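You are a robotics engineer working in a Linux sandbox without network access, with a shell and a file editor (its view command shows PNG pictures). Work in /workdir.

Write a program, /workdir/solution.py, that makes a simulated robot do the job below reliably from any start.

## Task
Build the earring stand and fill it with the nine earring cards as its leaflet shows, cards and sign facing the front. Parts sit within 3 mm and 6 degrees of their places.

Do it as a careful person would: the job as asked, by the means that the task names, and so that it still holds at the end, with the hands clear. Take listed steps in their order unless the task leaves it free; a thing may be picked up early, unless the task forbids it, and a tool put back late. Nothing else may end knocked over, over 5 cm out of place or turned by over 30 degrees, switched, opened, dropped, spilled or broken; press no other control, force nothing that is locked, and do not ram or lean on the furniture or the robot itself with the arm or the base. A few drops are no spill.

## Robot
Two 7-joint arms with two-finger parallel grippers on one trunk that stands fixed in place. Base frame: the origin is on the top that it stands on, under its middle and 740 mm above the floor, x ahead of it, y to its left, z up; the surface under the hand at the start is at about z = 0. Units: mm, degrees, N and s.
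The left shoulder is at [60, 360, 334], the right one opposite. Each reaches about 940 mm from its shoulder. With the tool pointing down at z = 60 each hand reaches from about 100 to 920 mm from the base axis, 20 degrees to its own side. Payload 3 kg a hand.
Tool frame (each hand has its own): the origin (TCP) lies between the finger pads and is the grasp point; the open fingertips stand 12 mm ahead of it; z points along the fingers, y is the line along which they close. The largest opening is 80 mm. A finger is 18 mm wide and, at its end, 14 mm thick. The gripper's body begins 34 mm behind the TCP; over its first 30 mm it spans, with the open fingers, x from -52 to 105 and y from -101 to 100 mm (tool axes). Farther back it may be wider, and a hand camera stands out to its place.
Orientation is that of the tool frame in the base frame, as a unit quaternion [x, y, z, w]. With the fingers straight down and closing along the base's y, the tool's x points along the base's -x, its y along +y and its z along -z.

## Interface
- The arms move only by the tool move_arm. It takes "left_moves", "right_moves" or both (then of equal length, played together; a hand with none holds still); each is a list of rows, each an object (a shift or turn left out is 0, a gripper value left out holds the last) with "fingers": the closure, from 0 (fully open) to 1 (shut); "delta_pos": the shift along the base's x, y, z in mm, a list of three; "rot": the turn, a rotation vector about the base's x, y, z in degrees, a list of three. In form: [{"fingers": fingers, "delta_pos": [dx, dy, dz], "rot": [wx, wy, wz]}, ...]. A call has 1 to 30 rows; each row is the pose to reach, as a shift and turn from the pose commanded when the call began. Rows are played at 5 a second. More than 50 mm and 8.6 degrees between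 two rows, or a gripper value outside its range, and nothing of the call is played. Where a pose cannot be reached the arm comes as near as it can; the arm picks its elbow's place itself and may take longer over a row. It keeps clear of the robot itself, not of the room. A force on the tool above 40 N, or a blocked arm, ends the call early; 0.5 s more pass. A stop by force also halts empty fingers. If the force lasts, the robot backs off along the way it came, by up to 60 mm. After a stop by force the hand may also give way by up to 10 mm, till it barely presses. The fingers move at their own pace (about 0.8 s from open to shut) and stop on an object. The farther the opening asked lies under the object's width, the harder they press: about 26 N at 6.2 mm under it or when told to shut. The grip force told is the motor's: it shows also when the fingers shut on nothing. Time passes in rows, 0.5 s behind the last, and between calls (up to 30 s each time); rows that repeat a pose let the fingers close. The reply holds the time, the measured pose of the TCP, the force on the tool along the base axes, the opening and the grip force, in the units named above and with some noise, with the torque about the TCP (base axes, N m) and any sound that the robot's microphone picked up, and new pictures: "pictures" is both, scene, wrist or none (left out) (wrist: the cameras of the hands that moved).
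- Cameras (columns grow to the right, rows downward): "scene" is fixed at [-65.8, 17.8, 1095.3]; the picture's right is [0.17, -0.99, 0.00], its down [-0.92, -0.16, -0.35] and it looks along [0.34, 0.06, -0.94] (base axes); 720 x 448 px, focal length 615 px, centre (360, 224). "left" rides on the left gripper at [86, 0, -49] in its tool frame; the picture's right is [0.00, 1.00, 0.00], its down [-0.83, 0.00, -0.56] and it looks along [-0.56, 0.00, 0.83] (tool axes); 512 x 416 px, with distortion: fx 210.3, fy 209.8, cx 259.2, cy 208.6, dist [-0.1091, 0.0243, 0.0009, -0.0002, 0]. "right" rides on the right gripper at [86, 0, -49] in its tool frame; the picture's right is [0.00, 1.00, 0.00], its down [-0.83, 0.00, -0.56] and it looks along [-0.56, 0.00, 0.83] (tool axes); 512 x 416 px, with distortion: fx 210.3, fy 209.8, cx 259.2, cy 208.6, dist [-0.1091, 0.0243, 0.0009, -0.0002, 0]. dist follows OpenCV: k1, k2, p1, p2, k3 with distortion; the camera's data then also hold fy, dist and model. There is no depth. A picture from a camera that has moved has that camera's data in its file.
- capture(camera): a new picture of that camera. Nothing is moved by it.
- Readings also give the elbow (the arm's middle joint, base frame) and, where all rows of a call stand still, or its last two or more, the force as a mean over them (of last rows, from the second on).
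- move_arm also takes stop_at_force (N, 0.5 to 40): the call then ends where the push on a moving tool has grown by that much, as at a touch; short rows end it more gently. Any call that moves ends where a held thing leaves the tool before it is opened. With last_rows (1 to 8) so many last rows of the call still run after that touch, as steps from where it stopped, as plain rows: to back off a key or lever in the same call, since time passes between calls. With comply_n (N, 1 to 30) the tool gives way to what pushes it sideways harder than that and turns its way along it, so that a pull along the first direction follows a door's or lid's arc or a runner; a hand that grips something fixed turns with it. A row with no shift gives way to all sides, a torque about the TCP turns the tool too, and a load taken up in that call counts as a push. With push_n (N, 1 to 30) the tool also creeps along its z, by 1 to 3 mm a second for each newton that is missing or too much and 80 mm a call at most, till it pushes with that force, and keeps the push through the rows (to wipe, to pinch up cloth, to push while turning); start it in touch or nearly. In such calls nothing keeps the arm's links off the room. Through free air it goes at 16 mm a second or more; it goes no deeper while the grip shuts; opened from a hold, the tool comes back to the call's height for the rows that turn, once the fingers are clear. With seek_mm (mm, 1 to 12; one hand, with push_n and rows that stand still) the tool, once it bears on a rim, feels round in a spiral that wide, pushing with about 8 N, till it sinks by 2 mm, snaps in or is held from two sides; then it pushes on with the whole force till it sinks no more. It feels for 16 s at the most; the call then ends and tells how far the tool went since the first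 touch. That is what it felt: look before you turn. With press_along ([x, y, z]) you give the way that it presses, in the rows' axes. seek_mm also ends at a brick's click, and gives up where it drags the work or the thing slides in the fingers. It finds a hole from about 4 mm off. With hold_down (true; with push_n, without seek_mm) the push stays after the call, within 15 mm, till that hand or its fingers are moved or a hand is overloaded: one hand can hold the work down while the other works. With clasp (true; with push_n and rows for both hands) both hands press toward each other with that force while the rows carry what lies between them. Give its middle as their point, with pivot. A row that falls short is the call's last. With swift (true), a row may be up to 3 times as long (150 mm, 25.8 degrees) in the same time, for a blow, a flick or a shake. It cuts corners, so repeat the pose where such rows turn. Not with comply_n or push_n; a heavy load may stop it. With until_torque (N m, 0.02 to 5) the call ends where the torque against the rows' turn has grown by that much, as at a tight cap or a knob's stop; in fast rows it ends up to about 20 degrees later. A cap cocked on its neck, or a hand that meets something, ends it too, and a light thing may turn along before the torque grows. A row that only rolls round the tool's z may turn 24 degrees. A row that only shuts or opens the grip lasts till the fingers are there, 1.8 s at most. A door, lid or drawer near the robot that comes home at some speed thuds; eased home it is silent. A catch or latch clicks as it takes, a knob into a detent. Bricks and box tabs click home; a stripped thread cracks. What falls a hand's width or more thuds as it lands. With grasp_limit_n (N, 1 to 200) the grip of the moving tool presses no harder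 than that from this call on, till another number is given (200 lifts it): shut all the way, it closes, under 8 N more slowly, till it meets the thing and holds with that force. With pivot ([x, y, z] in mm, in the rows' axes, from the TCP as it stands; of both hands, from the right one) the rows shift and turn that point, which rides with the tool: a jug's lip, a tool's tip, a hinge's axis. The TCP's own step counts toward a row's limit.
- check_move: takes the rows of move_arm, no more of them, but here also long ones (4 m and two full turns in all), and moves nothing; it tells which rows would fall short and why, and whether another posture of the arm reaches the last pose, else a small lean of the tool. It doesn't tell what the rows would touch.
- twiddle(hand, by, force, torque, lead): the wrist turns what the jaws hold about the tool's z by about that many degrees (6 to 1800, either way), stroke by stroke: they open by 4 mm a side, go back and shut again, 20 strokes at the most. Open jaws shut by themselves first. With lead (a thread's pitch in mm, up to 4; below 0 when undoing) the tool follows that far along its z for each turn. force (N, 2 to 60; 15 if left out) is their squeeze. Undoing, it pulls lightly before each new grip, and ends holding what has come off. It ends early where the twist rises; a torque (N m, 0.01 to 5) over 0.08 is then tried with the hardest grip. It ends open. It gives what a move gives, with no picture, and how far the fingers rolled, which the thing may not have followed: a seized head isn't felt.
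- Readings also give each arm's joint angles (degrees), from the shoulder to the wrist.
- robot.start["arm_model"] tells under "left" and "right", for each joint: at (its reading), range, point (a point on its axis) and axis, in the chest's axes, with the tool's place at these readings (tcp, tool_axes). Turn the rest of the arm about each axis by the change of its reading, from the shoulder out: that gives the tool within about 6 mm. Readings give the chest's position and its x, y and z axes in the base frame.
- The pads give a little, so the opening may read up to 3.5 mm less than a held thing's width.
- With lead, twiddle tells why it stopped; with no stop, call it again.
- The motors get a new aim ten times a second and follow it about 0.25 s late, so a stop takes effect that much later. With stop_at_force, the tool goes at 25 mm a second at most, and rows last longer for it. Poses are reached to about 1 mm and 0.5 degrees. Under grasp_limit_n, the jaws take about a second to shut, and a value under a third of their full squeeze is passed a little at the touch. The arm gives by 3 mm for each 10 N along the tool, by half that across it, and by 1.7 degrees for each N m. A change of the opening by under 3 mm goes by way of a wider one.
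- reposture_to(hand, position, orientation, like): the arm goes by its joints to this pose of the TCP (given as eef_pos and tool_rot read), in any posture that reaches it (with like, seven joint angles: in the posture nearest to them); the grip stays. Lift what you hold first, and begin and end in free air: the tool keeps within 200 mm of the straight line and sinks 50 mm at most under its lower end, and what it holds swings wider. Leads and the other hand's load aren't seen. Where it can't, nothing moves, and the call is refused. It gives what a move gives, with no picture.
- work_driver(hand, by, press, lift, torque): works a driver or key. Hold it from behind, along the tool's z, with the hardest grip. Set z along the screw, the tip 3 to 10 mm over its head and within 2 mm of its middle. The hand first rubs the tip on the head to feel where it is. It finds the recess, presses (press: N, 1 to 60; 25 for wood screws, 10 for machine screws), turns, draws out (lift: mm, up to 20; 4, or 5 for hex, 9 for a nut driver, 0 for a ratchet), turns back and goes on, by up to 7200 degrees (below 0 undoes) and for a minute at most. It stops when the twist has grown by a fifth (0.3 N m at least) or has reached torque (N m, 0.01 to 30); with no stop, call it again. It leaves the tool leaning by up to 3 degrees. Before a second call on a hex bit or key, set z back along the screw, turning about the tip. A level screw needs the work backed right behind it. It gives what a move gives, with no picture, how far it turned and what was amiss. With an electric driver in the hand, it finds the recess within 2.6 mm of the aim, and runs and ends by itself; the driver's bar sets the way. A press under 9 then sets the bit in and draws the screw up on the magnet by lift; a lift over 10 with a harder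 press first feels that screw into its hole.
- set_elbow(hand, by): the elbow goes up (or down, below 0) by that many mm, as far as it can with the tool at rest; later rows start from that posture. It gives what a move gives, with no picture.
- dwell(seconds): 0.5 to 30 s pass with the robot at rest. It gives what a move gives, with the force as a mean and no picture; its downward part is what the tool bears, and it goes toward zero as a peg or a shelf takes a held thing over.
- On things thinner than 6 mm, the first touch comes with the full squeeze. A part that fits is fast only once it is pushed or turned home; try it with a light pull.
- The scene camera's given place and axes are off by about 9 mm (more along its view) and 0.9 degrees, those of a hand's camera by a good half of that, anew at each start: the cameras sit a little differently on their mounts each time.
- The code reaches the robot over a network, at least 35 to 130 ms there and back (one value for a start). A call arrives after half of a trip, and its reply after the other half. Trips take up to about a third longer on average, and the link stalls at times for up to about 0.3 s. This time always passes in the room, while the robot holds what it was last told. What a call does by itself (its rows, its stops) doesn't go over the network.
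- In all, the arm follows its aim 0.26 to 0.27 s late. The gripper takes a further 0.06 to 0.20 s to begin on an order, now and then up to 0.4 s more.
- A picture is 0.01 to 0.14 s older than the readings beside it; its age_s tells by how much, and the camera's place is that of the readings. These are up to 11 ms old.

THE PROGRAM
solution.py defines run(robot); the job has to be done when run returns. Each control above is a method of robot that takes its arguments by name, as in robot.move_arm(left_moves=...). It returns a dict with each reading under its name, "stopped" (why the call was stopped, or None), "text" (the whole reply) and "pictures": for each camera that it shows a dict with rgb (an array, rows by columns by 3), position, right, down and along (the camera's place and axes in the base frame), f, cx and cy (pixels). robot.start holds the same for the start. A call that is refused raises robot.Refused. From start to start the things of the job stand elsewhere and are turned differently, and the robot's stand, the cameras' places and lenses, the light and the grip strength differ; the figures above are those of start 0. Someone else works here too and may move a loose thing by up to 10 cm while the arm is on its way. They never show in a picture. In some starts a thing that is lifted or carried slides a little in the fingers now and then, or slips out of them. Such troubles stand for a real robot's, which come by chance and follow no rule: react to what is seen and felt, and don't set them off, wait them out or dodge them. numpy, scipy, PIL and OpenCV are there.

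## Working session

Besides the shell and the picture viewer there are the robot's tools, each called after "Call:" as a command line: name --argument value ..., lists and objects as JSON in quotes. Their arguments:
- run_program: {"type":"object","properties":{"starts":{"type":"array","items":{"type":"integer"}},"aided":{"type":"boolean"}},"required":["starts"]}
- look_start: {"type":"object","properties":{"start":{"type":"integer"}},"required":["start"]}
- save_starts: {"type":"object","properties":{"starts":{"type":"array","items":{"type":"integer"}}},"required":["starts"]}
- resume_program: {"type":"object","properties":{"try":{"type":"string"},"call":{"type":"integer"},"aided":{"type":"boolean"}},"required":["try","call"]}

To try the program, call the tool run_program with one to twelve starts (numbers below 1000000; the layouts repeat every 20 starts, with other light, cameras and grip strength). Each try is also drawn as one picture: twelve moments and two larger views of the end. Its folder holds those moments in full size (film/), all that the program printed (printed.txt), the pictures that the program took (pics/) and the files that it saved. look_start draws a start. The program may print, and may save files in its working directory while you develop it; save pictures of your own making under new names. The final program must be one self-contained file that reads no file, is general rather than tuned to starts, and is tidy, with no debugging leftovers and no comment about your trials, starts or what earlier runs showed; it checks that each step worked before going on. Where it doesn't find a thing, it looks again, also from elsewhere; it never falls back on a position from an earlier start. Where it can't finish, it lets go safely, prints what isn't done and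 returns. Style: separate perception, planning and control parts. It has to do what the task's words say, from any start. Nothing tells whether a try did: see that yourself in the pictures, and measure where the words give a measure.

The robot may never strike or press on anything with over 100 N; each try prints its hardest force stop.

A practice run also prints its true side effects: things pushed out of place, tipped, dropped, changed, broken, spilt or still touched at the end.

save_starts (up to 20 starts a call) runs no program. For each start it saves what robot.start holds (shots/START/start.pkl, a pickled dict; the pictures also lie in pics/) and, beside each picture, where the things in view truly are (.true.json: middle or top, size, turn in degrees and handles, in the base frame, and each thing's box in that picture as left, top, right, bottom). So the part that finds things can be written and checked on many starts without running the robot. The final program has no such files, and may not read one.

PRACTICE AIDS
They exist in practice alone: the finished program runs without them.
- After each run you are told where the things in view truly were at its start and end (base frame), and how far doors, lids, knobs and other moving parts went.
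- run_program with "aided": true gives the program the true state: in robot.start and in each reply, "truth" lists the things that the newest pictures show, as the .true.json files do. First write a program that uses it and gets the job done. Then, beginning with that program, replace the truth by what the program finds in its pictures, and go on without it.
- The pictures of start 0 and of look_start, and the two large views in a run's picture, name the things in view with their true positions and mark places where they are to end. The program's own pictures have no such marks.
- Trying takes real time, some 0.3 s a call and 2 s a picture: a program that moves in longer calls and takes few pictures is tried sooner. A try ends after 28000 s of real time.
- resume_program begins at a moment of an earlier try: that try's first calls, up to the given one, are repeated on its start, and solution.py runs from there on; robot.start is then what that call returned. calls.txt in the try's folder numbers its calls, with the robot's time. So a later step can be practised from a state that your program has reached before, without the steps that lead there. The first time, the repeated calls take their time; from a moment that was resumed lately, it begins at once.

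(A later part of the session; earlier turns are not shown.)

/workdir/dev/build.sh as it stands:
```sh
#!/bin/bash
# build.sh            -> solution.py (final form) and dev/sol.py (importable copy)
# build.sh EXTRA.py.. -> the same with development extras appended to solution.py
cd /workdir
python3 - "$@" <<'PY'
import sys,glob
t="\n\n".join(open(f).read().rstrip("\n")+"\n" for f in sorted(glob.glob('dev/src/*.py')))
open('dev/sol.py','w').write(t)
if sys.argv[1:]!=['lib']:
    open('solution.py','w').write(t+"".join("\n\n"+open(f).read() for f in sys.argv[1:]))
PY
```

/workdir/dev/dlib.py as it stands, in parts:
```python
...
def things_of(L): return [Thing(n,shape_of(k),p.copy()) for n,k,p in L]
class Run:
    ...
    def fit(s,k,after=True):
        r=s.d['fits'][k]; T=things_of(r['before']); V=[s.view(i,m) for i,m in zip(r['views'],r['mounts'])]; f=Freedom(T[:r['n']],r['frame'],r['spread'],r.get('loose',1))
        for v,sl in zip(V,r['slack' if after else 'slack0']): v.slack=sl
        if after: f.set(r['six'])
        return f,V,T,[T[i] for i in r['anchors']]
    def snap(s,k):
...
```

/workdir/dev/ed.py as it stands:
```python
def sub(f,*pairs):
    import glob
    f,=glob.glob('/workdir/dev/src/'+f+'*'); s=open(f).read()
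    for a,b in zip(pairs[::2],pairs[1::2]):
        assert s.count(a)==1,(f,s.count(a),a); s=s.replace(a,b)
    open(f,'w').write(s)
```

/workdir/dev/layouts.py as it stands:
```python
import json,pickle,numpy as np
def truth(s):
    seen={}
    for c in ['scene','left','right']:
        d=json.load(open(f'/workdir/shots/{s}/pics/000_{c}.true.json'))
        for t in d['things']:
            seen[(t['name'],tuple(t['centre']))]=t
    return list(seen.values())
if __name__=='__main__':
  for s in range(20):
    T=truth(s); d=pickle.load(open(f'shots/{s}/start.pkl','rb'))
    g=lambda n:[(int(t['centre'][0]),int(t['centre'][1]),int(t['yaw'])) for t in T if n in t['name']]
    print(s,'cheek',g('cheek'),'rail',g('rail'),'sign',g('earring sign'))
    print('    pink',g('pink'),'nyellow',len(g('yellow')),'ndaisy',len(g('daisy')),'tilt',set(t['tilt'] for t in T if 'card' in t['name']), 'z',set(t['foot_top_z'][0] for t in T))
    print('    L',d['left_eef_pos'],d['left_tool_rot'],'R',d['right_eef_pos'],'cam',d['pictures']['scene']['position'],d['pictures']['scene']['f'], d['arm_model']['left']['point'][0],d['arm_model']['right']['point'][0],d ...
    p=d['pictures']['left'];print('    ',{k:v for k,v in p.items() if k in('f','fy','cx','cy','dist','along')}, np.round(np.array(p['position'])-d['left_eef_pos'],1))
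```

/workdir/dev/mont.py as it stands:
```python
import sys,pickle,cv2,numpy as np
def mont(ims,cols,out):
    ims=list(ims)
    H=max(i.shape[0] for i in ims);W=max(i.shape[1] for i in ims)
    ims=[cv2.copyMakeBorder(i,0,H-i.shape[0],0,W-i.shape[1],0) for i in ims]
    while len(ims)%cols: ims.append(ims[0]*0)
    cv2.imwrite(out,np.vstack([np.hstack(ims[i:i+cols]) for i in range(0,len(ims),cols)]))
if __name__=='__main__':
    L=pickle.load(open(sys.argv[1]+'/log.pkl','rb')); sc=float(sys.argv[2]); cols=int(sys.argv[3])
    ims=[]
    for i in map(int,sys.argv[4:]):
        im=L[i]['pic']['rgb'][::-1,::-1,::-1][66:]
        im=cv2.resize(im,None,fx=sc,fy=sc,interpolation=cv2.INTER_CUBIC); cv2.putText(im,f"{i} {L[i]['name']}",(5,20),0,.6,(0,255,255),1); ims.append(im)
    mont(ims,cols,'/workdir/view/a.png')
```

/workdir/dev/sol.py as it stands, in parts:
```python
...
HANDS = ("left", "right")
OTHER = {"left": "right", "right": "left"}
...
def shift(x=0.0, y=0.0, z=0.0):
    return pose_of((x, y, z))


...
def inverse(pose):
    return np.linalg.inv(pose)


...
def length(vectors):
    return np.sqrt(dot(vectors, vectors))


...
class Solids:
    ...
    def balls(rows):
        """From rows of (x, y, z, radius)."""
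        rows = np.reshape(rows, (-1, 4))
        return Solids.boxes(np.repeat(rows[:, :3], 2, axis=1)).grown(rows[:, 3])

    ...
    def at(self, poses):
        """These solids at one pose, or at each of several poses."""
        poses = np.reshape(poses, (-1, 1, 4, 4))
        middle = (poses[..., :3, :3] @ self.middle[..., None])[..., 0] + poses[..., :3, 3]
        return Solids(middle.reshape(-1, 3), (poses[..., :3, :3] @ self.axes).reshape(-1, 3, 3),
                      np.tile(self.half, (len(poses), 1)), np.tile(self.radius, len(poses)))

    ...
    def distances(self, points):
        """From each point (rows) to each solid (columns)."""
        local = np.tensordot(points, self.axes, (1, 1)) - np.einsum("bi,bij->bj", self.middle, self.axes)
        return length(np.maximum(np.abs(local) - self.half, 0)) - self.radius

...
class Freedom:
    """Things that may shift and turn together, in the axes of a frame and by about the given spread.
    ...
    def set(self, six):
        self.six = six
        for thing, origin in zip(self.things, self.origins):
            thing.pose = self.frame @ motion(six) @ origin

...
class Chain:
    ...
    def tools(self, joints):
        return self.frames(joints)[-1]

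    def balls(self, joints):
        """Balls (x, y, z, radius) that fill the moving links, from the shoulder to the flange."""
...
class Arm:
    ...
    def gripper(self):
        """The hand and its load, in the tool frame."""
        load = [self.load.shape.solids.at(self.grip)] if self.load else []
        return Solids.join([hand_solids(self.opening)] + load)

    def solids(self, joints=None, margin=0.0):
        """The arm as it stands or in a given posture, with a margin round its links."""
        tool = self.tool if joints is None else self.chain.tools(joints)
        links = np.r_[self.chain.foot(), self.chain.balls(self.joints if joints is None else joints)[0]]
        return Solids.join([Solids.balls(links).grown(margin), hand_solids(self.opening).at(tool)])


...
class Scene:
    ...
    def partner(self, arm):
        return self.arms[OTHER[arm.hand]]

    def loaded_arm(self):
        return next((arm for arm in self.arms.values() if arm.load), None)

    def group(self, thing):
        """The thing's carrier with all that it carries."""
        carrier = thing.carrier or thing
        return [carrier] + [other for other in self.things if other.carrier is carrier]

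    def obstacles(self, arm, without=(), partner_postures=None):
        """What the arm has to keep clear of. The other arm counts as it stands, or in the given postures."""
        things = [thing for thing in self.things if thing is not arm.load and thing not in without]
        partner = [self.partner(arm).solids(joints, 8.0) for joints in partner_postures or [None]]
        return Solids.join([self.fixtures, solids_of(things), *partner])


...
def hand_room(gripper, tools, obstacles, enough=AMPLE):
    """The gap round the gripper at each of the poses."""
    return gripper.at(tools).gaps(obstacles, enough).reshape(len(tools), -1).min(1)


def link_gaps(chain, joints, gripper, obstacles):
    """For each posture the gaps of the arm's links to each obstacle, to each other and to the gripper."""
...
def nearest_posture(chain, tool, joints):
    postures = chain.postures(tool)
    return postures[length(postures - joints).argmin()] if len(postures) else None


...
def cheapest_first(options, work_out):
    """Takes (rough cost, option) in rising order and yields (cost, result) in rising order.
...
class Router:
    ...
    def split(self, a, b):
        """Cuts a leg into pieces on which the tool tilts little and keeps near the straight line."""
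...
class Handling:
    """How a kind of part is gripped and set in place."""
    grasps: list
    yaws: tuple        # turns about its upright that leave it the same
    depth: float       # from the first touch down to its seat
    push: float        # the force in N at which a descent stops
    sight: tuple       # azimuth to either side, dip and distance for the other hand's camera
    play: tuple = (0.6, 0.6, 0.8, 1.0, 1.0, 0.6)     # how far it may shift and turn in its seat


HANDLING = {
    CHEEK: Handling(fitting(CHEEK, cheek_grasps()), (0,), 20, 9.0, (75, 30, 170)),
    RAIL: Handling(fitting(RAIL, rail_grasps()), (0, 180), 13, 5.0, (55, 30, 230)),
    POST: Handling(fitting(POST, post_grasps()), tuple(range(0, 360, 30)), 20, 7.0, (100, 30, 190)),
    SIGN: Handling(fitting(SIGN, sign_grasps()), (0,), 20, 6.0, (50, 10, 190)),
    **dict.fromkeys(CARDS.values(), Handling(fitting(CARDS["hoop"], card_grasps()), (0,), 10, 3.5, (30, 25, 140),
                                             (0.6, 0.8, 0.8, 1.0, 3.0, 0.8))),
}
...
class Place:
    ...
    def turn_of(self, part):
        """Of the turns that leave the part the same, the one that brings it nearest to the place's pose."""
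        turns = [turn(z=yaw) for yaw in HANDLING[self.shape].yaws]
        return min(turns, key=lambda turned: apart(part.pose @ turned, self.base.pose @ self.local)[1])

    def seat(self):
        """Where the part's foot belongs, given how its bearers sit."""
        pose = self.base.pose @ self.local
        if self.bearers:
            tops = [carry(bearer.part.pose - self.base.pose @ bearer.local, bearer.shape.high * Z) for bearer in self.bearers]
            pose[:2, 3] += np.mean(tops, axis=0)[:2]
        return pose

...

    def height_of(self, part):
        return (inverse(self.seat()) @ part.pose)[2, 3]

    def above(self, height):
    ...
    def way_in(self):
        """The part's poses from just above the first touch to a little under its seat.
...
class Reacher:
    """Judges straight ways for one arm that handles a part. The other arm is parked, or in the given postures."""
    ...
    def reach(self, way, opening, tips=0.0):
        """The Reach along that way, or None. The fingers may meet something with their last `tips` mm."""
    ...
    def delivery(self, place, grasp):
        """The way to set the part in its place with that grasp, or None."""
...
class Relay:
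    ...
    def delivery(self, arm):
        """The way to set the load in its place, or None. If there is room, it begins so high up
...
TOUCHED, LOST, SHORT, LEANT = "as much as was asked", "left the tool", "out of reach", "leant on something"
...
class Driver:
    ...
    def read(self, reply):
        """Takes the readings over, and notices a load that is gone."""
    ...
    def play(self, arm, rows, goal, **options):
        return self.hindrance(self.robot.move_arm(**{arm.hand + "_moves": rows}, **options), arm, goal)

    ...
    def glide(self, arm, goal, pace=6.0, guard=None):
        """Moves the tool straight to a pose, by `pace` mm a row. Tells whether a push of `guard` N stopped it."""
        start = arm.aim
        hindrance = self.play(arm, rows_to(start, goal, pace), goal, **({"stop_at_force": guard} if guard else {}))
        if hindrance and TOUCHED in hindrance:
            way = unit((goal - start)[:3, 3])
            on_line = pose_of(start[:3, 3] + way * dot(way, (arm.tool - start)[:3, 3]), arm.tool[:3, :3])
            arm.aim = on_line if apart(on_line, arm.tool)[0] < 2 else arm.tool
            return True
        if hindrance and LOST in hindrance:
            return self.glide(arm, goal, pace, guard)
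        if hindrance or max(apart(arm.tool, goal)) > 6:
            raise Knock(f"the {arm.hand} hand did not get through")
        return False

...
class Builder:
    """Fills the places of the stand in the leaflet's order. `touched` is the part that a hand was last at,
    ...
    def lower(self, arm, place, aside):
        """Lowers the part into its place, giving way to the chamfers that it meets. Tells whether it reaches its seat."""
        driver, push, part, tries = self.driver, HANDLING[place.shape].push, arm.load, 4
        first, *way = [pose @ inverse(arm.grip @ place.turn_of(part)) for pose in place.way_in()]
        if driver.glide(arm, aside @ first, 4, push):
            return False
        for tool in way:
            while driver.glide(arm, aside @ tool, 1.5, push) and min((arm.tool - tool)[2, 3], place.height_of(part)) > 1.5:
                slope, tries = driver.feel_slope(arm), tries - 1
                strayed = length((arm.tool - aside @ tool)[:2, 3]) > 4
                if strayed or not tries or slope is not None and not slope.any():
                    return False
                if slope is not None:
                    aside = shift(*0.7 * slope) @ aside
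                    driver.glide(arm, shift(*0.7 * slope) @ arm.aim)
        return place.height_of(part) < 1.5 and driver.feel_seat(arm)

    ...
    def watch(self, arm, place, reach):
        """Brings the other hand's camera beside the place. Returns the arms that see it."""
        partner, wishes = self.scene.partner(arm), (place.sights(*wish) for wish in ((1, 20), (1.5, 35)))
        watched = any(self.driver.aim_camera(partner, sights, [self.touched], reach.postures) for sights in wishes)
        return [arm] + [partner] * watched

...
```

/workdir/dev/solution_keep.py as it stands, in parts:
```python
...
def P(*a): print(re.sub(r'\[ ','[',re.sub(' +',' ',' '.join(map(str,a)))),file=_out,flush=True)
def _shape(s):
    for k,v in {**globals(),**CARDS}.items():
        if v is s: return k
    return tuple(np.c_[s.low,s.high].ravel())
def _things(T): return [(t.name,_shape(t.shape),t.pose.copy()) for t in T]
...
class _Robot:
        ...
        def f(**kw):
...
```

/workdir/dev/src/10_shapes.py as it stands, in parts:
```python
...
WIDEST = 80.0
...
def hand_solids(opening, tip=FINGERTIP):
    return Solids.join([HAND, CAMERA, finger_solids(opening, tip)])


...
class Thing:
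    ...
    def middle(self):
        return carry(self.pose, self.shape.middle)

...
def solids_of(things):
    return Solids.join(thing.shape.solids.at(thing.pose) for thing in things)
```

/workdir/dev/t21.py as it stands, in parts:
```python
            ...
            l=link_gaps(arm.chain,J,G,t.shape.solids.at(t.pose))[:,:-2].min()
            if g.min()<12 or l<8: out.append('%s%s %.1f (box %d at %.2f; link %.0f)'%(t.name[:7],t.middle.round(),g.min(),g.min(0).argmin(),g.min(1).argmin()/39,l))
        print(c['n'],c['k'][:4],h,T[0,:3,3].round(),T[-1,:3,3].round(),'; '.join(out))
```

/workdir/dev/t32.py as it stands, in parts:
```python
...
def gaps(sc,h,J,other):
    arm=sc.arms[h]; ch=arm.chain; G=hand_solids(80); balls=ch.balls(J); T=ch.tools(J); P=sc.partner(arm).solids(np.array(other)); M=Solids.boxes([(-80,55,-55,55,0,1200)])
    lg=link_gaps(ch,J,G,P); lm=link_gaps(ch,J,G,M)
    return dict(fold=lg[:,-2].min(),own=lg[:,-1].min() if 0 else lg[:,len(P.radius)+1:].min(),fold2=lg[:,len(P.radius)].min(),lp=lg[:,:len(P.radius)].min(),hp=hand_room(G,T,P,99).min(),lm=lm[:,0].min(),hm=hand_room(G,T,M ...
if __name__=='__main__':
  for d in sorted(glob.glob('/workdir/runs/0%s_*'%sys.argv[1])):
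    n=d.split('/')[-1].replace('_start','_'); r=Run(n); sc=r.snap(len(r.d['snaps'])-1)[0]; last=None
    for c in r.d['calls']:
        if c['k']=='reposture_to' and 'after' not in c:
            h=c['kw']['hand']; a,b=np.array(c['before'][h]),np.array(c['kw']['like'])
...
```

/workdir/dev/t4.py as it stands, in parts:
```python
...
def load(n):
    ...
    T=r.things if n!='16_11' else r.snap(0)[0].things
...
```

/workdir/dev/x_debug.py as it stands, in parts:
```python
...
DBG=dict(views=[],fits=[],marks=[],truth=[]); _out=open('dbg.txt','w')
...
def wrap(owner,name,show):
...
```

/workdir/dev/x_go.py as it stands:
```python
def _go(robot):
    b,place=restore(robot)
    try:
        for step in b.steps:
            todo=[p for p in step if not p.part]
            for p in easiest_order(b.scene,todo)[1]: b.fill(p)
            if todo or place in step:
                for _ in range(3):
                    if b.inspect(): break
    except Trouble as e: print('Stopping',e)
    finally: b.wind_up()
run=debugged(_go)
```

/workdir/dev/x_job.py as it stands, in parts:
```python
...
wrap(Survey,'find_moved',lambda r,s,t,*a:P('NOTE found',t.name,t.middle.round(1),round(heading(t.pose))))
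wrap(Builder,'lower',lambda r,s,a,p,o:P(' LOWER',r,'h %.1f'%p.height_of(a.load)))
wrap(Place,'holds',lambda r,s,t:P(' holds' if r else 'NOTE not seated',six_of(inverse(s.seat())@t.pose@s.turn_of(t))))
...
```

```bash
cd /workdir; dev/py - <<'E'
from ed import sub
sub('10','''(-1500, -330, -2000, 2000, 0, 2000)])''','''(-1500, -330, -2000, 2000, 0, 2000),
                         (-1500, -10, -2000, 2000, 0, 230)])''')
E
n=$(grep -n "== middle card on the middle rail" runs/037_start72/dbg.txt | head -1 | cut -d: -f1); sed -n "$n,+62p" runs/037_start72/dbg.txt | cut -c1-135
```

```text
== middle card on the middle rail call 566 t 912 snap 33
 FETCH hoop card [208.25 618.87 5. ] left grasp [0. 0. 67.] [0. -0.28 -0.96] w1.5 r0 cost 0.3 [-52. 2. -9. 164. 16. 29. 13.] call 566 t
 fit98 card block [72] [0.32 -0.48 0. 0. 0. -0.24] agree 0.89 doubt 0.83
 glide 580 l togo [0.14 -0.16 -0. ] off [-0.14 0.16 0. ] [0.07 0.17 -0.14] F [0.3, -0.1, -0.6] w 21.8
 glide 581 l togo [-0.27 -0.11 0.6 ] off [0.27 0.11 -0.6 ] [0.07 0.17 -0.14] F [0.3, 0.4, 0.3] w 21.8
 grip 1.0 F [-0.2, 0.1, -0.5] [0.01, 0.01, 0.06]
 DELIVER left 3 cost 8.7 [-61. -39. 46. 168. 46. 62. 35.] call 583 t 941 snap 35
 glide 586 l togo [-0.67 0.54 -0.43] off [0.67 -0.54 0.43] [-0.04 0.01 -0.14] F [0.0, 0.3, 0.5] w 1.0
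 NOVIEW right snap 36
 fit99 base [73, 74] [0.25 -0.42 0. 0. 0. 0.05] agree 0.89 doubt 0.56
 fit100 rail [73, 74] [0.06 0.11 -0.08 0.12 0.41 0.06] agree 0.80 doubt 1.13
 fit101 hoop card [73, 74] [0.23 -0.12 0.05 0.36 0.07 0.04] agree 0.77 doubt 1.05
 flips hoop card [73, 74] [0. 0. 0. 0.]
 glide 594 l togo [0.63 -0.13 -0.33] off [-0.63 0.13 0.33] [-0.28 -0.02 0.11] F [-0.6, 0.9, 0.3] w 1.0
 glide 595 l togo [0.33 -0.13 0.1 ] off [-0.33 0.13 -0.1 ] [0.04 0.1 0.09] F [1.1, -0.3, 0.2] w 1.0
 glide 596 l togo [0.03 0.67 0.2 ] off [-0.03 -0.67 -0.2 ] [0.12 0.18 0.09] F [0.8, 0.3, -0.5] w 1.0
 glide 597 l togo [0.3 0.05 -0.79] off [-0.3 -0.05 0.79] [-0. -0.11 0.2 ] F [0.6, 0.4, 0.8] w 1.0
 glide 598 l TOUCH togo [-0.24 -0.35 -3.18] off [-0.26 0.67 0.11] [-0. 0. -0.] F [0.2, -1.1, 1.5] w 1.0
 meanF l [-0.06 0.1 2.62]
 FEEL [-0. 0. 0.]
 LOWER False h 1.5
 fit102 base [75, 76] [0.03 -0.01 0. 0. 0. -0.05] agree 0.85 doubt 0.56
 fit103 rail [75, 76] [0.13 -0.1 0.02 -0.02 0.2 -0.12] agree 0.78 doubt 1.10
 fit104 hoop card [75, 76] [0.33 -0.02 -0.11 0.05 0.08 0.12] agree 0.72 doubt 1.07
 flips hoop card [75, 76] [0. 0. 0. 0.]
 glide 607 l togo [0.26 -0.82 -0.8 ] off [-0.26 0.82 0.8 ] [0.05 -0.17 0.06] F [0.7, 0.0, -0.1] w 1.0
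 glide 608 l togo [0.57 -0.82 -0.07] off [-0.57 0.82 0.07] [-0.27 -0.05 0.03] F [1.3, 0.1, 0.3] w 1.0
 glide 609 l togo [0.17 0.58 0.63] off [-0.17 -0.58 -0.63] [-0.27 -0.05 0.03] F [0.7, -0.9, -0.1] w 1.0
 glide 610 l togo [0.25 0.64 0.41] off [-0.25 -0.64 -0.41] [-0.23 -0.05 -0.04] F [0.6, -0.3, 0.3] w 1.0
 glide 611 l TOUCH togo [-1.09 0.24 -3.48] off [0.51 0.13 -0.07] [0. 0. 0.] F [-0.3, 0.5, 0.1] w 1.0
 meanF l [-0.19 -0.07 2.83]
 FEEL [-0. -0. 0.]
 LOWER False h 2.0
 fit105 base [77, 78] [0.22 0.18 0. 0. 0. 0.02] agree 0.85 doubt 0.56
 fit106 rail [77, 78] [0.22 -0.24 0.18 -0.01 0.25 0.14] agree 0.83 doubt 1.11
 fit107 hoop card [77, 78] [0.27 -0.02 -0.16 -0.04 0.07 -0. ] agree 0.73 doubt 1.06
 flips hoop card [77, 78] [0. 0. 0. 0.]
NOTE examine left call 619 t 994 snap 37
NOTE unlike 625 [70. -52. -33. 83. -76. 171. 0.] [52. -43. -36. 86. -66. 158. -8.]
 fit108 hoop card [79, 80] [-0.47 0.04 0.08 -0.16 -0.13 0.02] agree 0.88 doubt 0.71
 flips hoop card [79, 80] [0. 0. -0.3 -0.27]
 DELIVER left 3 cost 9.0 [-62. -39. 46. 168. 46. 62. 35.] call 639 t 1022 snap 38
 glide 654 l togo [0.02 0.53 -0.43] off [-0.02 -0.53 0.43] [-0.03 0.15 -0.27] F [0.3, 1.2, -0.3] w 1.0
 NOVIEW right snap 39
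 fit109 base [81, 82] [-0.38 0.09 0. 0. 0. -0.03] agree 0.84 doubt 0.57
 fit110 rail [81, 82] [0.08 -0.06 0.12 0.05 0.15 -0.07] agree 0.79 doubt 1.14
 fit111 hoop card [81, 82] [0.24 -0.02 0.01 -0.01 0.07 -0.03] agree 0.73 doubt 1.07
 flips hoop card [81, 82] [0. 0. 0. 0.]
 glide 662 l togo [0.01 -0.54 -0.18] off [-0.01 0.54 0.18] [-0.21 0.1 -0.21] F [-0.5, 0.6, 0.0] w 1.0
 glide 663 l togo [-0.38 -0.24 0.25] off [0.38 0.24 -0.25] [0.04 0.31 -0.15] F [-0.8, 0.1, 0.2] w 1.0
 glide 664 l togo [0.01 -0.34 0.35] off [-0.01 0.34 -0.35] [0.04 0.31 -0.15] F [0.5, 0.9, 0.0] w 1.0
 glide 665 l togo [-0.01 0.81 -0.37] off [0.01 -0.81 0.37] [0.09 -0.15 0.05] F [-0.3, -0.1, 0.3] w 1.0
 glide 666 l TOUCH togo [-0.54 0.11 -3.26] off [0.01 0.23 0.02] [0. 0. 0.] F [-0.1, 0.2, 1.2] w 1.0
 meanF l [-0.59 -0.12 4.87]
 FEEL [-0.98 -0.2 0. ]
 glide 671 l TOUCH togo [-0.83 -0.13 -3.46] off [0.34 0.45 -0.01] [0. 0. 0.] F [-0.4, 0.1, 0.8] w 1.0
 meanF l [-0.18 0.17 3.18]
 FEEL [-0. 0. 0.]
 LOWER False h 2.2
 fit112 base [83, 84] [0.22 -0.02 0. 0. 0. 0.02] agree 0.86 doubt 0.57
 fit113 rail [83, 84] [0.13 0.22 -0.05 0.04 0.24 0.04] agree 0.82 doubt 1.22
 fit114 hoop card [83, 84] [0.27 0.01 -0.19 -0.04 0.09 0.03] agree 0.73 doubt 1.05
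 flips hoop card [83, 84] [0. 0. 0. 0.]
```

```bash
cd /workdir; n=$(grep -n "== middle card on the middle rail" runs/037_start72/dbg.txt | head -1 | cut -d: -f1); sed -n "$n,+260p" runs/037_start72/dbg.txt | grep "LOWER\|HANDOVER\|DELIVER\|TROUBLE\|==\|holds" | cut -c1-135 | head -22; cat > dev/t33.py <<'E'
# for each card delivery: true gap of the hand to the other cards at the seat, and heights at which lowering ended
from dlib import *
import re
for d in sorted(glob.glob('/workdir/runs/0%s_*'%sys.argv[1])):
    n=d.split('/')[-1].replace('_start','_'); r=Run(n); L=open(d+'/dbg.txt').read().split('\n')
    for i,l in enumerate(L):
        if not l.startswith(' DELIVER'): continue
        sc,_,pl=r.snap(int(l.split()[-1])); a=sc.loaded_arm()
        if 'card' not in pl.name: continue
        re_=Reacher(sc,a,a.load).delivery(pl,a.held)
        if not re_: continue
        g=hand_solids(1).at(re_.tools[-1]).gaps(solids_of(t for t in sc.things if 'card' in t.name and t is not a.load),15).min()
        H=[x.split()[1][0]+x.split()[-1] for x in itertools.takewhile(lambda x:not x.startswith((' DELIVER','==')),L[i+1:]) if x.startswith(' LOWER')]
        if g<2.5 or len(H)>1: print(n,pl.name,'gap %.1f'%g,l.split()[4],H)
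E
dev/py dev/t33.py '3[127]'
```

```text
== middle card on the middle rail call 566 t 912 snap 33
 DELIVER left 3 cost 8.7 [-61. -39. 46. 168. 46. 62. 35.] call 583 t 941 snap 35
 LOWER False h 1.5
 LOWER False h 2.0
 DELIVER left 3 cost 9.0 [-62. -39. 46. 168. 46. 62. 35.] call 639 t 1022 snap 38
 LOWER False h 2.2
 LOWER False h 1.8
 LOWER False h 2.1
 LOWER False h 2.5
 LOWER False h 3.0
 LOWER False h 2.5
TROUBLE in deliver the middle card on the middle rail does not go in snap 40
 DELIVER left 3 cost 8.7 [-62. -39. 46. 168. 46. 62. 35.] call 808 t 1258 snap 42
 LOWER False h 2.3
 LOWER True h 1.5
 holds [0.67 -0.06 0.19 -0.2 -6.69 -0.33]
== right card on the middle rail call 876 t 1352 snap 44
 HANDOVER from left grasp [0. 0. 2.] [0. 0. 1.] w1.5 r0 at [510. 30. 230.] cost 1.7 1.7 call 888 t 1376 snap 46
 HANDOVER from right grasp [0. 21. 60.] [0. -1. 0.] w1.5 r0 at [414.85 -29.07 408.93] cost 0.8 0.9 call 922 t 1430 snap 47
 HANDOVER from left grasp [0. -13. 67.] [0. 0.14 -0.99] w1.5 r0 at [416.25 15.66 406.49] cost 1.0 1.1 call 964 t 1489 snap 48
 DELIVER right 3 cost 2.3 [46. 50. 33. 74. -22. 56. -191.] call 1001 t 1545 snap 49
 LOWER True h 0.6
031_48 middle card on the bottom rail gap 0.0 2.3 ['T0.1']
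031_48 left card on the bottom rail gap 0.3 2.6 ['T0.1']
031_48 right card on the bottom rail gap 0.1 2.3 ['T0.0']
031_52 middle card on the middle rail gap -1.0 5.9 ['F2.2', 'F3.4']
031_52 middle card on the middle rail gap 0.1 9.1 ['T0.7']
031_52 middle card on the bottom rail gap -0.3 6.2 ['T0.8']
031_52 right card on the bottom rail gap 0.4 2.7 ['T-0.3']
032_60 left card on the middle rail gap 1.0 2.1 ['T0.5']
032_60 middle card on the bottom rail gap -0.4 2.4 ['T-0.0']
032_60 right card on the bottom rail gap -0.2 2.3 ['T0.2']
032_60 left card on the bottom rail gap 0.3 2.3 ['T-0.1']
032_61 middle card on the bottom rail gap 0.5 2.3 ['T0.2']
032_61 right card on the bottom rail gap 0.4 2.2 ['F8.0', 'T0.2']
032_61 left card on the bottom rail gap 0.7 2.0 ['T0.2']
032_62 right card on the middle rail gap 1.0 2.9 ['T0.4']
032_62 middle card on the middle rail gap -0.1 9.0 ['T-0.2']
032_62 middle card on the bottom rail gap -0.8 6.2 ['T-0.0']
032_62 right card on the bottom rail gap 0.4 2.7 ['T-0.1']
032_63 right card on the middle rail gap 2.4 1.7 ['T-0.4']
032_63 middle card on the bottom rail gap 0.5 2.4 ['T0.0']
032_63 right card on the bottom rail gap 0.4 2.1 ['T0.1']
032_64 left card on the bottom rail gap 0.1 2.1 ['T-0.0']
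032_64 middle card on the bottom rail gap 0.1 2.4 ['T-0.3']
032_64 right card on the bottom rail gap -0.1 2.4 ['T-0.4']
032_65 right card on the middle rail gap 0.9 2.1 ['T0.2']
032_65 left card on the bottom rail gap -0.0 2.3 ['T0.4']
032_65 middle card on the bottom rail gap 1.4 2.0 ['T0.1']
032_65 right card on the bottom rail gap 1.7 1.8 ['T-0.0']
032_66 middle card on the middle rail gap 0.3 2.1 ['T0.9']
032_66 left card on the bottom rail gap 0.2 2.5 ['T0.3']
032_66 middle card on the bottom rail gap 0.1 2.3 ['T0.3']
032_66 right card on the bottom rail gap -0.2 2.4 ['T-0.1']
032_67 left card on the bottom rail gap 0.0 2.4 ['T0.5']
032_67 middle card on the bottom rail gap -0.2 3.3 ['T0.3']
032_67 right card on the bottom rail gap 0.2 2.2 ['T0.2']
032_68 left card on the bottom rail gap -0.6 2.6 ['T-0.4']
032_68 middle card on the bottom rail gap -0.2 2.5 ['T0.1']
032_68 right card on the bottom rail gap 1.2 2.4 ['T0.1']
032_69 left card on the bottom rail gap 0.2 2.2 ['T0.2']
032_69 middle card on the bottom rail gap -0.4 2.6 ['T0.1']
032_69 right card on the bottom rail gap -0.6 2.5 ['T0.2']
037_70 middle card on the middle rail gap 5.8 0.7 ['F5.8', 'F2.5']
037_70 left card on the bottom rail gap -0.2 2.5 ['T-0.2']
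037_70 middle card on the bottom rail gap -1.0 2.7 ['T0.0']
037_70 right card on the bottom rail gap -0.1 2.8 ['T-0.2']
037_71 middle card on the middle rail gap 0.2 2.2 ['T-0.2']
037_71 left card on the middle rail gap -0.1 2.5 []
037_71 right card on the middle rail gap 2.3 2.1 ['T0.3']
037_71 left card on the bottom rail gap 0.1 3.4 ['T0.0']
037_71 middle card on the bottom rail gap -0.4 4.5 ['T-0.1']
037_71 right card on the bottom rail gap -0.3 4.5 ['T0.3']
037_72 middle card on the middle rail gap 0.1 8.7 ['F1.5', 'F2.0']
037_72 middle card on the middle rail gap -0.1 9.0 ['F2.2', 'F1.8', 'F2.1', 'F2.5', 'F3.0', 'F2.5']
037_72 middle card on the middle rail gap 0.2 8.7 ['F2.3', 'T1.5']
037_72 middle card on the bottom rail gap -0.9 5.8 ['T0.2']
037_72 right card on the bottom rail gap 1.2 2.6 []
037_72 right card on the bottom rail gap 1.4 2.4 ['T0.4']
037_73 middle card on the bottom rail gap -0.0 2.4 ['T0.3']
037_73 right card on the bottom rail gap -0.0 2.3 ['T-0.1']
037_73 left card on the bottom rail gap 0.3 2.1 ['T0.0']
037_74 middle card on the middle rail gap 1.0 2.8 ['T0.5']
037_74 middle card on the bottom rail gap 0.4 3.5 ['T0.2']
037_74 right card on the bottom rail gap 0.5 2.1 ['T-0.0']
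037_75 right card on the top rail gap 11.5 1.9 ['F12.6', 'F12.4']
037_75 middle card on the middle rail gap 0.7 2.8 ['T0.5']
037_75 right card on the middle rail gap 3.9 1.7 ['F2.1', 'F2.5']
037_75 middle card on the bottom rail gap -0.5 3.8 ['T0.2']
037_76 left card on the bottom rail gap 0.2 2.5 ['T0.0']
037_76 middle card on the bottom rail gap -0.4 2.9 ['T0.2']
037_76 right card on the bottom rail gap 0.2 2.2 ['T0.5']
037_77 middle card on the bottom rail gap -0.0 2.4 ['T1.1']
037_77 right card on the bottom rail gap 0.8 2.0 ['T0.2']
037_78 left card on the middle rail gap -1.0 2.6 ['T0.8']
037_78 right card on the middle rail gap -0.6 2.6 ['T-0.3']
037_78 left card on the bottom rail gap -0.3 2.6 ['T0.1']
037_78 right card on the bottom rail gap -0.2 2.8 ['T-0.2']
037_79 middle card on the bottom rail gap -0.5 2.6 ['T0.0']
037_79 right card on the bottom rail gap -0.5 2.5 ['T0.1']
037_79 left card on the bottom rail gap 0.3 2.1 ['T0.5']
```

```bash
cd /workdir; dev/py - <<'E'
from dlib import *
import re
for n,name in (('37_72','middle card on the middle rail'),('37_70','middle card on the middle rail'),('37_75','right card on the middle rail'),('37_75','right card on the top rail'),('31_52','middle card on the middle rail')):
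    r=Run(n); L=open(r.dir+'/dbg.txt').read().split('\n'); i=next(i for i,l in enumerate(L) if l.startswith('== '+name)); TR=dict(r.d['truth']); print(n,name); c=0
    for l in itertools.takewhile(lambda x:not x.startswith('=='),L[i+1:]):
        m=re.match(r' fit(\d+) (rail|\w+ card) ',l)
        if m and c<14:
            c+=1; rec=r.d['fits'][int(m.group(1))]; T=things_of(rec['before']); f=Freedom(T[:1],rec['frame'],rec['spread']); f.set(rec['six']); t=T[0]
            X=[x for v in rec['views'] for x in TR.get(v,[]) if all(w in x['name'] for w in t.name.split())]
            if X: x=min(X,key=lambda x:length(t.middle-x['centre'])); print('  ',t.name[:4],(t.middle-x['centre']).round(1),end='')
        elif l.startswith((' LOWER',' holds')) and c<14: print(l)
        elif l.startswith((' FETCH',' HANDOVER')): print(l[:90])
    print()
E
```

```text
37_72 middle card on the middle rail
 FETCH hoop card [208.25 618.87 5. ] left grasp [0. 0. 67.] [0. -0.28 -0.96] w1.5 r0 cost 
   rail [ 0.4 -0.6 -0.1]   hoop [ 1.4 -0.5  0. ] LOWER False h 1.5
   rail [ 0.6 -0.7 -0.1]   hoop [ 1.6 -0.4 -0.2] LOWER False h 2.0
   rail [ 0.1 -0.8  0.1]   hoop [ 2.  -0.3  0.4]   hoop [-0.5 -1.7  0.2]   rail [-0.2 -0.7  0.2]   hoop [ 2.1 -0.7  0.2] LOWER False h 2.2
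   rail [ 0.2 -0.6  0.2]   hoop [ 2.4 -0.2  0.4] LOWER False h 1.8
   rail [0.4 0.4 0.1]   hoop [ 1.6 -1.   0.3] LOWER False h 2.1
   rail [ 0.1 -0.7  0.1]
37_70 middle card on the middle rail
 FETCH hoop card [347.58 195.19 5. ] left grasp [0. -13. 67.] [0. 0. -1.] w1.5 r0 cost 0.6
   rail [-0.7 -0.3 -0.3]   hoop [ 0.9 -0.4  0.6] LOWER False h 5.8
   rail [-0.4 -0.2 -0.4]   hoop [1.4 1.  0.7] LOWER False h 2.5
   rail [-0.9 -0.  -0.5]   hoop [1.  0.9 0.5]   hoop [-0.6  1.2 -0.5]   rail [-0.8 -0.1 -0.5]   hoop [ 1.9 -0.   0.1] LOWER True h 0.9
   hoop [ 1.8  1.8 -0.7] holds [0.37 0.42 -0.58 -0.95 -5.06 -0.03]

37_75 right card on the middle rail
 FETCH daisy card [310.07 671.25 5. ] left grasp [0. -13. 67.] [0. 0.57 -0.82] w1.5 r0 cos
   rail [-0.5  0.1 -0.1]   dais [1.3 1.4 1.1] LOWER False h 2.1
   rail [ 0.5 -0.2 -0.1]   dais [1.5 0.5 0.2] LOWER False h 2.5
   rail [ 0.4 -0.3 -0.2]   dais [1.4 0.7 0.7]   dais [-0.7  0.9 -0.4]   rail [ 0.5 -0.3 -0.2]   dais [1.4 0.5 0.2] LOWER True h 0.4
   dais [1.2 0.1 0.4] holds [0.36 -0.29 0.52 0.45 -4.69 0.48]

37_75 right card on the top rail
 FETCH hoop card [329.25 553.9 5. ] left grasp [0. 13. 62.] [0. 0. -1.] w1.5 r0 cost 0.8 [
   rail [-0.4  0.1 -0.2]   hoop [   2.8 -116.4   29.3] LOWER False h 12.6
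   rail [ 0.   0.2 -0.1]   hoop [   4.8 -116.8   29. ] LOWER False h 12.4
   rail [ 0.4  0.3 -0.2]   hoop [   4.  -116.7   29.2]   hoop [  35.4 -343.3  344.9]   rail [ 0.3  0.8 -0.2]   hoop [   4.3 -117.8   30.8] LOWER True h 0.3
   hoop [   0.9 -117.4    0.3] holds [0.39 -0.04 0.53 0.13 -6.66 -0.23]

31_52 middle card on the middle rail
 FETCH hoop card [208.85 618.64 5. ] left grasp [0. 0. 67.] [0. -0.36 -0.93] w1.5 r0 cost 
   rail [ 0.6 -0.9 -0.3]   hoop [ 1.4  0.7 -0.4] LOWER False h 2.2
   rail [ 0.9 -0.8 -0.2]   hoop [ 1.8  0.4 -0.7] LOWER False h 3.4
   rail [ 0.4 -1.  -0.2]   hoop [ 2.4 -0.9 -0.2]   hoop [-0.  -1.8 -0.4] HANDOVER from left grasp [0. 0. 2.] [0. 0. 1.] w1.5 r0 at [507.57 32.13 225.79] cost 1.6 
   hoop [-2.   0.1  0.4]   hoop [-1.9  0.2  0.3] HANDOVER from right grasp [0. 0. 67.] [0. -0.28 -0.96] w1.5 r0 at [421.86 -32.29 233.22] 
   hoop [-1.3 -0.4  0.8]   hoop [-1.4  0.3  0.9]   rail [ 0.2 -0.8 -0.3]   hoop [ 1.9  0.6 -0.5] LOWER True h 0.7
   hoop [ 1.8 -0.4  0.3]
```

```bash
cd /workdir; dev/py - <<'E'
from ed import sub
sub('32','''in its seat

''','''in its seat
    fall: float = 1.5                                # how far above its seat it may be let go

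''','(0.6, 0.8, 0.8, 1.0, 3.0, 0.8))','(0.6, 0.8, 0.8, 1.0, 3.0, 0.8), 3.5)')
sub('33','''    def height_of(self, part):
        return (inverse(self.seat()) @ part.pose)[2, 3]
''','''    def is_down(self, part):
        return (inverse(self.seat()) @ part.pose)[2, 3] < HANDLING[self.shape].fall
''')
sub('51','and min((arm.tool - tool)[2, 3], place.height_of(part)) > 1.5:','and (arm.tool - tool)[2, 3] > 1.5 and not place.is_down(part):','place.height_of(part) < 1.5 and','place.is_down(part) and')
E
sed -i 's/p.height_of(a.load)/(inverse(p.seat())@a.load.pose)[2,3]/' dev/x_job.py; grep -n height_of dev/src/* dev/x_*; grep -n "would meet" -B6 -A6 runs/037_start72/dbg.txt | grep -v "^[0-9]*- fit" | cut -c1-220 | head -24
```

```text
551- flips drop card [142, 143] [0.3 0.03 0. 0. ]
552- glide 1270 r togo [0.61 -0.05 0.2 ] off [-0.61 0.05 -0.2 ] [-0.02 0.15 -0.1 ] F [1.2, -0.8, -0.4] w 0.9
553- glide 1271 r togo [-0.38 0.35 -0.54] off [0.38 -0.35 0.54] [0.16 -0.03 -0.05] F [1.4, -0.2, 0.6] w 0.9
554- glide 1272 r togo [-0.28 -0.45 0.46] off [0.28 0.45 -0.46] [0.16 -0.03 -0.05] F [2.0, 0.0, 0.9] w 0.9
555- glide 1273 r togo [0.1 -0.31 0.12] off [-0.1 0.31 -0.12] [0.11 -0.05 -0.1 ] F [0.7, 0.2, 0.3] w 0.9
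556:TEXT 1274 move_arm right hand out of reach, approached as far as the arm can: row 6 (row 6: the arm would meet the robot's body; short by 4.0 mm and 0.0 degrees)
557-TROUBLE in deliver the right hand did not get through snap 61
558-NOTE look_over call 1275 t 1954 snap 62
```

```bash
cd /workdir; dev/build.sh lib; dev/py - <<'E'
from dlib import *
out=[]
for d in sorted(glob.glob('/workdir/runs/03[127]_*')+glob.glob('/workdir/runs/02[79]_*')):
    n=d.split('/')[-1].replace('_start','_')
    try: r=Run(n)
    except Exception: continue
    sc=None
    for c in r.d.get('calls',[]):
        if c['k']!='move_arm' or 'after' not in c or 'stop_at_force' not in c['kw'] or not (c['stopped'] or c.get('short')): continue
        sc=sc or r.snap(len(r.d['snaps'])-1)[0]
        h='left' if 'left_moves' in c['kw'] else 'right'; arm=sc.arms[h]; J=np.array([c['after'][h]]); P=sc.partner(arm).solids(np.array(c['after'][OTHER[h]])); G=hand_solids(10)
        B=arm.chain.balls(J)[0]; lg=P.distances(B[:,:3])-B[:,3:]; hg=G.at(arm.chain.tools(J)).gaps(P,99); own=link_gaps(arm.chain,J,G,P)[0,len(P.radius):]
        out.append((min(lg.min(),hg.min()),n,c['n'],'SHORT' if c.get('short') else '',h,'link %.0f'%lg.min(),divmod(int(lg.argmin()),lg.shape[1]),'hand %.0f'%hg.min(),divmod(int(hg.argmin()),hg.shape[1]),'own %.0f'%own.min()))
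out.sort(); seen=set()
for o in out:
    if o[3] or (len(seen)<8 and (o[1],o[2]//60) not in seen): print(*o[1:]); seen.add((o[1],o[2]//60))
E
```

```text
037_72 1029  right link 36 (20, 8) hand 3 (4, 40) own 295
031_52 548  left link 11 (3, 28) hand 35 (3, 36) own 84
027_53 77  right link 12 (16, 23) hand 61 (4, 36) own 204
029_52 529  left link 12 (3, 28) hand 36 (3, 36) own 84
037_72 1274 SHORT right link 53 (20, 8) hand 14 (1, 2) own 269
037_75 1029  right link 52 (20, 8) hand 15 (1, 2) own 272
037_74 855  right link 39 (20, 8) hand 16 (1, 2) own 272
032_62 1052  right link 55 (20, 8) hand 16 (1, 2) own 267
```

```bash
cd /workdir; dev/py - <<'E'
from ed import sub
sub('40','''Tells whether a push of `guard` N stopped it."""''','''
        With a guard, tells whether a push of so many N, or the end of the arm's reach, stopped it."""''','a row. \n','a row.\n','''        if hindrance and TOUCHED in hindrance:''','''        if guard and hindrance and (TOUCHED in hindrance or hindrance == SHORT):''')
from dlib import *
r=Run('37_72'); sc=r.snap(49)[0]
for c in r.d['calls'][1001:1036]:
    if 'after' not in c: print(c['n'],'refused'); continue
    T={h:sc.arms[h].chain.tools(np.array(c['after'][h]))[0] for h in HANDS}
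    if c['k'] in('move_arm','reposture_to'): print(c['n'],c['k'][:4],T['left'][:3,3].round(),T['right'][:3,3].round(),'%.0f'%hand_solids(80).at(T['left']).gaps(hand_solids(10).at(T['right']),99).min(),end=' | ')
E
grep -n "snap 49$" -A8 runs/037_start72/dbg.txt | cut -c1-150
```

```text
1002 repo [439. 206. 640.] [424. -16. 393.] 99 | 1003 repo [289. 360. 762.] [424. -15. 394.] 99 | 1004 repo [290. 360. 762.] [423.  18. 407.] 99 | 1005 repo [290. 360. 762.] [419.  53. 414.] 99 | 1006 repo [290. 360. 762.] [411.  89. 417.] 99 | 1007 repo [290. 360. 762.] [402. 123. 412.] 99 | 1008 repo [290. 360. 762.] [391. 158. 403.] 99 | 1009 repo [290. 360. 762.] [377. 189. 389.] 99 | 1010 repo [290. 360. 762.] [352. 244. 357.] 99 | 1011 repo [290. 360. 762.] [329. 288. 320.] 99 | 1012 repo [290. 360. 762.] [314. 322. 288.] 99 | 1013 repo [290. 360. 762.] [329. 358. 243.] 99 | 1014 move [290. 360. 762.] [328. 357. 185.] 99 | 1015 repo [350. 466. 630.] [328. 357. 185.] 99 | 1016 repo [304. 588. 478.] [328. 357. 185.] 99 | 1017 repo [171. 638. 326.] [328. 357. 185.] 99 | 1018 repo [ 38. 569. 200.] [328. 357. 185.] 99 | 1019 repo [162. 519. 162.] [328. 357. 185.] 99 | 1020 repo [273. 475. 158.] [328. 357. 185.] 29 | 1023 move [273. 475. 158.] [328. 357. 185.] 30 | 1025 move [273. 475. 158.] [320. 354. 169.] 24 | 1026 move [273. 475. 158.] [319. 353. 161.] 19 | 1027 move [273. 475. 158.] [318. 349. 162.] 21 | 1028 move [273. 475. 158.] [318. 357. 160.] 6 | 1029 move [273. 475. 158.] [317. 358. 154.] 3 | 1030 move [273. 475. 158.] [317. 358. 154.] 3 | 1031 move [273. 475. 158.] [318. 358. 162.] 8 | 1032 move [273. 475. 158.] [327. 359. 185.] 28 | 459: DELIVER right 3 cost 2.3 [46. 50. 33. 74. -22. 56. -191.] call 1001 t 1545 snap 49
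460- glide 1014 r togo [-0.19 0.32 -0.23] off [0.19 -0.32 0.23] [0.19 -0.15 -0.23] F [-0.3, 0.3, -0.1] w 1.2
461- fit142 base [114, 115] [-0.7 0.19 0. 0. -0. -0.02] agree 0.82 doubt 0.47
462- fit143 rail [114, 115] [-0.52 0.34 -0.4 -0.01 -0.77 0.17] agree 0.90 doubt 0.53
463- fit144 daisy card [114, 115] [-0.27 -0.07 -0.28 0.43 -0.06 -0.06] agree 0.90 doubt 0.48
464- flips daisy card [114, 115] [0.16 0.07 0. 0. ]
465- glide 1025 r togo [-0.04 0.06 -0.32] off [0.04 -0.06 0.32] [-0.13 0.25 0.05] F [0.6, 0.0, -0.4] w 1.2
466- glide 1026 r togo [0.41 0.35 -0.08] off [-0.41 -0.35 0.08] [-0.05 -0.05 0.12] F [1.3, 0.1, -0.7] w 1.2
467- glide 1027 r togo [0.01 -0.15 -0.18] off [-0.01 0.15 0.18] [-0.05 -0.03 -0.04] F [0.1, -0.7, 0.1] w 1.2
```

```bash
cd /workdir; grep -n "way_in" dev/src/* dev/x_*.py | cut -c1-120; dev/py - <<'E'
from ed import sub
sub('33','''    def sights(self''','''    def tools_in(self, arm):
        """The same way for the tool that holds the part."""
        return [pose @ inverse(arm.grip @ self.turn_of(arm.load)) for pose in self.way_in()]

    def sights(self''')
sub('51','''[pose @ inverse(arm.grip @ place.turn_of(part)) for pose in place.way_in()]''','place.tools_in(arm)',
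'''    def watch(self, arm, place, reach):
        """Brings the other hand's camera beside the place. Returns the arms that see it."""
''','''    def watch(self, arm, place, way):
        """Brings the other hand's camera beside the place, clear of this hand's way. Returns the arms that see it."""
        postures = [nearest_posture(arm.chain, tool, arm.joints) for tool in way]
''','[self.touched], reach.postures) for','[self.touched], postures) for','''self.watch(arm, place, reach)
        if self.insert''','''self.watch(arm, place, reach.tools + place.tools_in(arm))
        if self.insert''','self.watch(arm, place, reach)\n','self.watch(arm, place, reach.tools)\n')
E
```

```text
dev/src/33_places.py:63:    def way_in(self):
dev/src/51_build.py:84:        first, *way = [pose @ inverse(arm.grip @ place.turn_of(part)) for pose in place.way_in()]
```

```bash
cd /workdir; dev/py - <<'E'
from ed import sub
sub('34','''        hopeful = sum(grasp is None for _, grasp in self.failed) < 3
        return next(cheapest_first(sorted(options * hopeful, key=cost_of), work_out), (0, None))[1]
''','''        return next(cheapest_first(sorted(options * self.may_poke(), key=cost_of), work_out), (0, None))[1]
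''','''    def nudge(self):
''','''    def may_poke(self):
        """Whether it is still worth while to try shut fingers on the part."""
        return sum(grasp is None for _, grasp in self.failed) < 4

    def nudge(self):
''','cheapest_first(sorted(options, key=cost_of), work_out), 25))','cheapest_first(sorted(options * self.may_poke(), key=cost_of), work_out), 25))')
E
cat > dev/x_drop.py <<'E'
_fetch=Builder.fetch
def _drop(d,arm):
    P('NOTE injected drop',arm.load.name,arm.load.middle.round(),'call',d.robot.n,'snap',snap('drop'))
    d.robot.move_arm(**{arm.hand+'_moves':[{'fingers':max(1-(arm.grasp.width+8)/WIDEST,0)}]*2})
    d.play(arm,[{'fingers':1}]*2,arm.aim)
def _dropping(s,part,arm,grasp,reach):
    DBG['drop_in']=-1; _fetch(s,part,arm,grasp,reach); d=s.driver
    if 'rng' not in DBG: DBG['rng']=np.random.default_rng(int(d.robot.start['pictures']['left']['rgb'].sum())); DBG['drops']=[]
    rng=DBG['rng']; kind=part.name.split()[-1]
    if arm.load and id(part) not in DBG['drops'] and rng.random()<DROP.get(kind,0):
        DBG['drops'].append(id(part)); DBG['drop_in']=rng.choice([0,0,1,1,2,3])
        if DBG['drop_in']==0:
            goal=shift(*rng.uniform((-6,-6,0),(6,6,5)))@arm.aim
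            if hand_room(arm.gripper(),[goal],s.scene.obstacles(arm))[0]>6: d.glide(arm,goal,10)
            _drop(d,arm)
Builder.fetch=_dropping
def _leg(r,d,arm,j):
    if arm.load and DBG.get('drop_in',-1)>0:
        DBG['drop_in']-=1
        if DBG['drop_in']==0: _drop(d,arm)
wrap(Driver,'turn_joints',_leg)
DROP=dict(cheek=.15,rail=.08,card=.17,post=.4,sign=.6)
E
dev/build.sh dev/x_debug.py dev/x_job.py dev/x_res.py dev/x_go.py
```

```text
(no output)
```

Call:
resume_program --try "037_start78" --call 828 --aided true

```text
start 78: the program ran to its end; ended at 1927 s after 403 calls; force stops 0; side effects: none; picture: runs/039_start78/film.png
truly, at the start (base frame, mm): stepped cheek middle [234.0, -182.0, 66.0], turned -87.0 degrees; sign post middle [334.0, -177.0, 112.0], turned -87.0 degrees; stepped cheek middle [236.0, -226.0, 66.0], turned -87.0 degrees; sign post middle [336.0, -221.0, 112.0], turned -87.0 degrees; slotted rail middle [394.0, -286.0, 10.0], turned -6.0 degrees; slotted rail middle [364.0, -344.0, 10.0], turned 4.0 degrees; slotted rail middle [348.0, -434.0, 10.0], turned -6.0 degrees; earring sign middle [445.0, 191.0, 18.0], turned -95.0 degrees; pink drop earring card middle [197.0, 245.0, 38.0], turned -75.0 degrees; daisy earring card middle [182.0, 302.0, 38.0], turned -75.0 degrees; pink drop earring card middle [240.0, 257.0, 38.0], turned -75.0 degrees; daisy earring card middle [225.0, 314.0, 38.0], turned -75.0 degrees; yellow hoop earring card middle [212.0, 188.0, 38.0], turned -75.0 degrees; daisy earring card middle [268.0, 325.0, 38.0], turned -75.0 degrees; yellow hoop earring card middle [256.0, 200.0, 38.0], turned -75.0 degrees; pink drop earring card middle [284.0, 268.0, 38.0], turned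 -75.0 degrees
truly, at the end (base frame, mm): stepped cheek middle [322.0, -117.0, 66.0], turned -90.0 degrees; sign post middle [400.0, 40.0, 112.0], turned -60.0 degrees; stepped cheek middle [322.0, 77.0, 66.0], turned -90.0 degrees; sign post middle [400.0, -80.0, 112.0], turned -90.0 degrees; slotted rail middle [368.0, -20.0, 123.0], turned 90.0 degrees; slotted rail middle [274.0, -20.0, 55.0], turned 90.0 degrees; slotted rail middle [321.0, -20.0, 89.0], turned 90.0 degrees; earring sign middle [399.0, -21.0, 216.0], turned -90.0 degrees; pink drop earring card middle [364.0, -20.0, 155.0], turned -90.0 degrees; daisy earring card middle [317.0, -79.0, 121.0], turned -90.0 degrees; pink drop earring card middle [270.0, 38.0, 87.0], turned -90.0 degrees; daisy earring card middle [317.0, 38.0, 121.0], turned -90.0 degrees; yellow hoop earring card middle [364.0, 39.0, 155.0], turned -90.0 degrees; daisy earring card middle [270.0, -20.0, 87.0], turned -90.0 degrees; yellow hoop earring card middle [317.0, -20.0, 121.0], turned -90.0 degrees; pink drop earring card middle [270.0, -80.0, 87.0], turned -90.0 degrees
The stand is built and filled.
```

```bash
cd /workdir; dev/build.sh dev/x_debug.py dev/x_job.py dev/x_drop.py; cat dev/ev.py
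```

```text
import sys,glob,re,collections
n=sys.argv[1]; D=[f'runs/{n}_start{s}' for s in sys.argv[2:]] or sorted(glob.glob(f'runs/{n}_start*'),key=lambda d:int(d.split('start')[1]))
for d in D:
    L=open(d+'/dbg.txt').read().splitlines(); c=lambda k:sum(k in l for l in L)
    print('===',d.split('start')[1],'refused',c('REFUSED'),'noroute',c('NOROUTE'),'noview',c('NOVIEW'),'relower',c('LOWER False'),'feel',c('FEEL'),*[l[4:] for l in L if l.startswith('END')])
    ev=collections.OrderedDict(); p='survey'
    for l in L:
        if l.startswith('=='): p=re.sub(r'card on the | call.*','',l[3:])
        elif re.match('STOPPED|TEXT|TROUBLE|SLIP |CRASH|NOTE',l) and 'head pan' not in l and not (n=='024' and 'unlike' in l):
            l=re.sub(r'\|? ?hardest press.*|hand out of reach.*?: the arm would|; the commanded.*|; short by.*| to the place of the .*(?= snap)|stopped in row \d+ ','',l)
            if len(l.split())>3 or l.startswith(('CRASH','NOTE')): ev.setdefault((p,re.sub(r'[\d.]+','',l)),[]).append(l)
    for (p,_),v in [e for e in ev.items() if "unlike" not in e[0][1] and "not seated" not in e[0][1]][:30]: print(f'  [{p}]',v[0][:130],f'x{len(v)}' if len(v)>1 else '')
```

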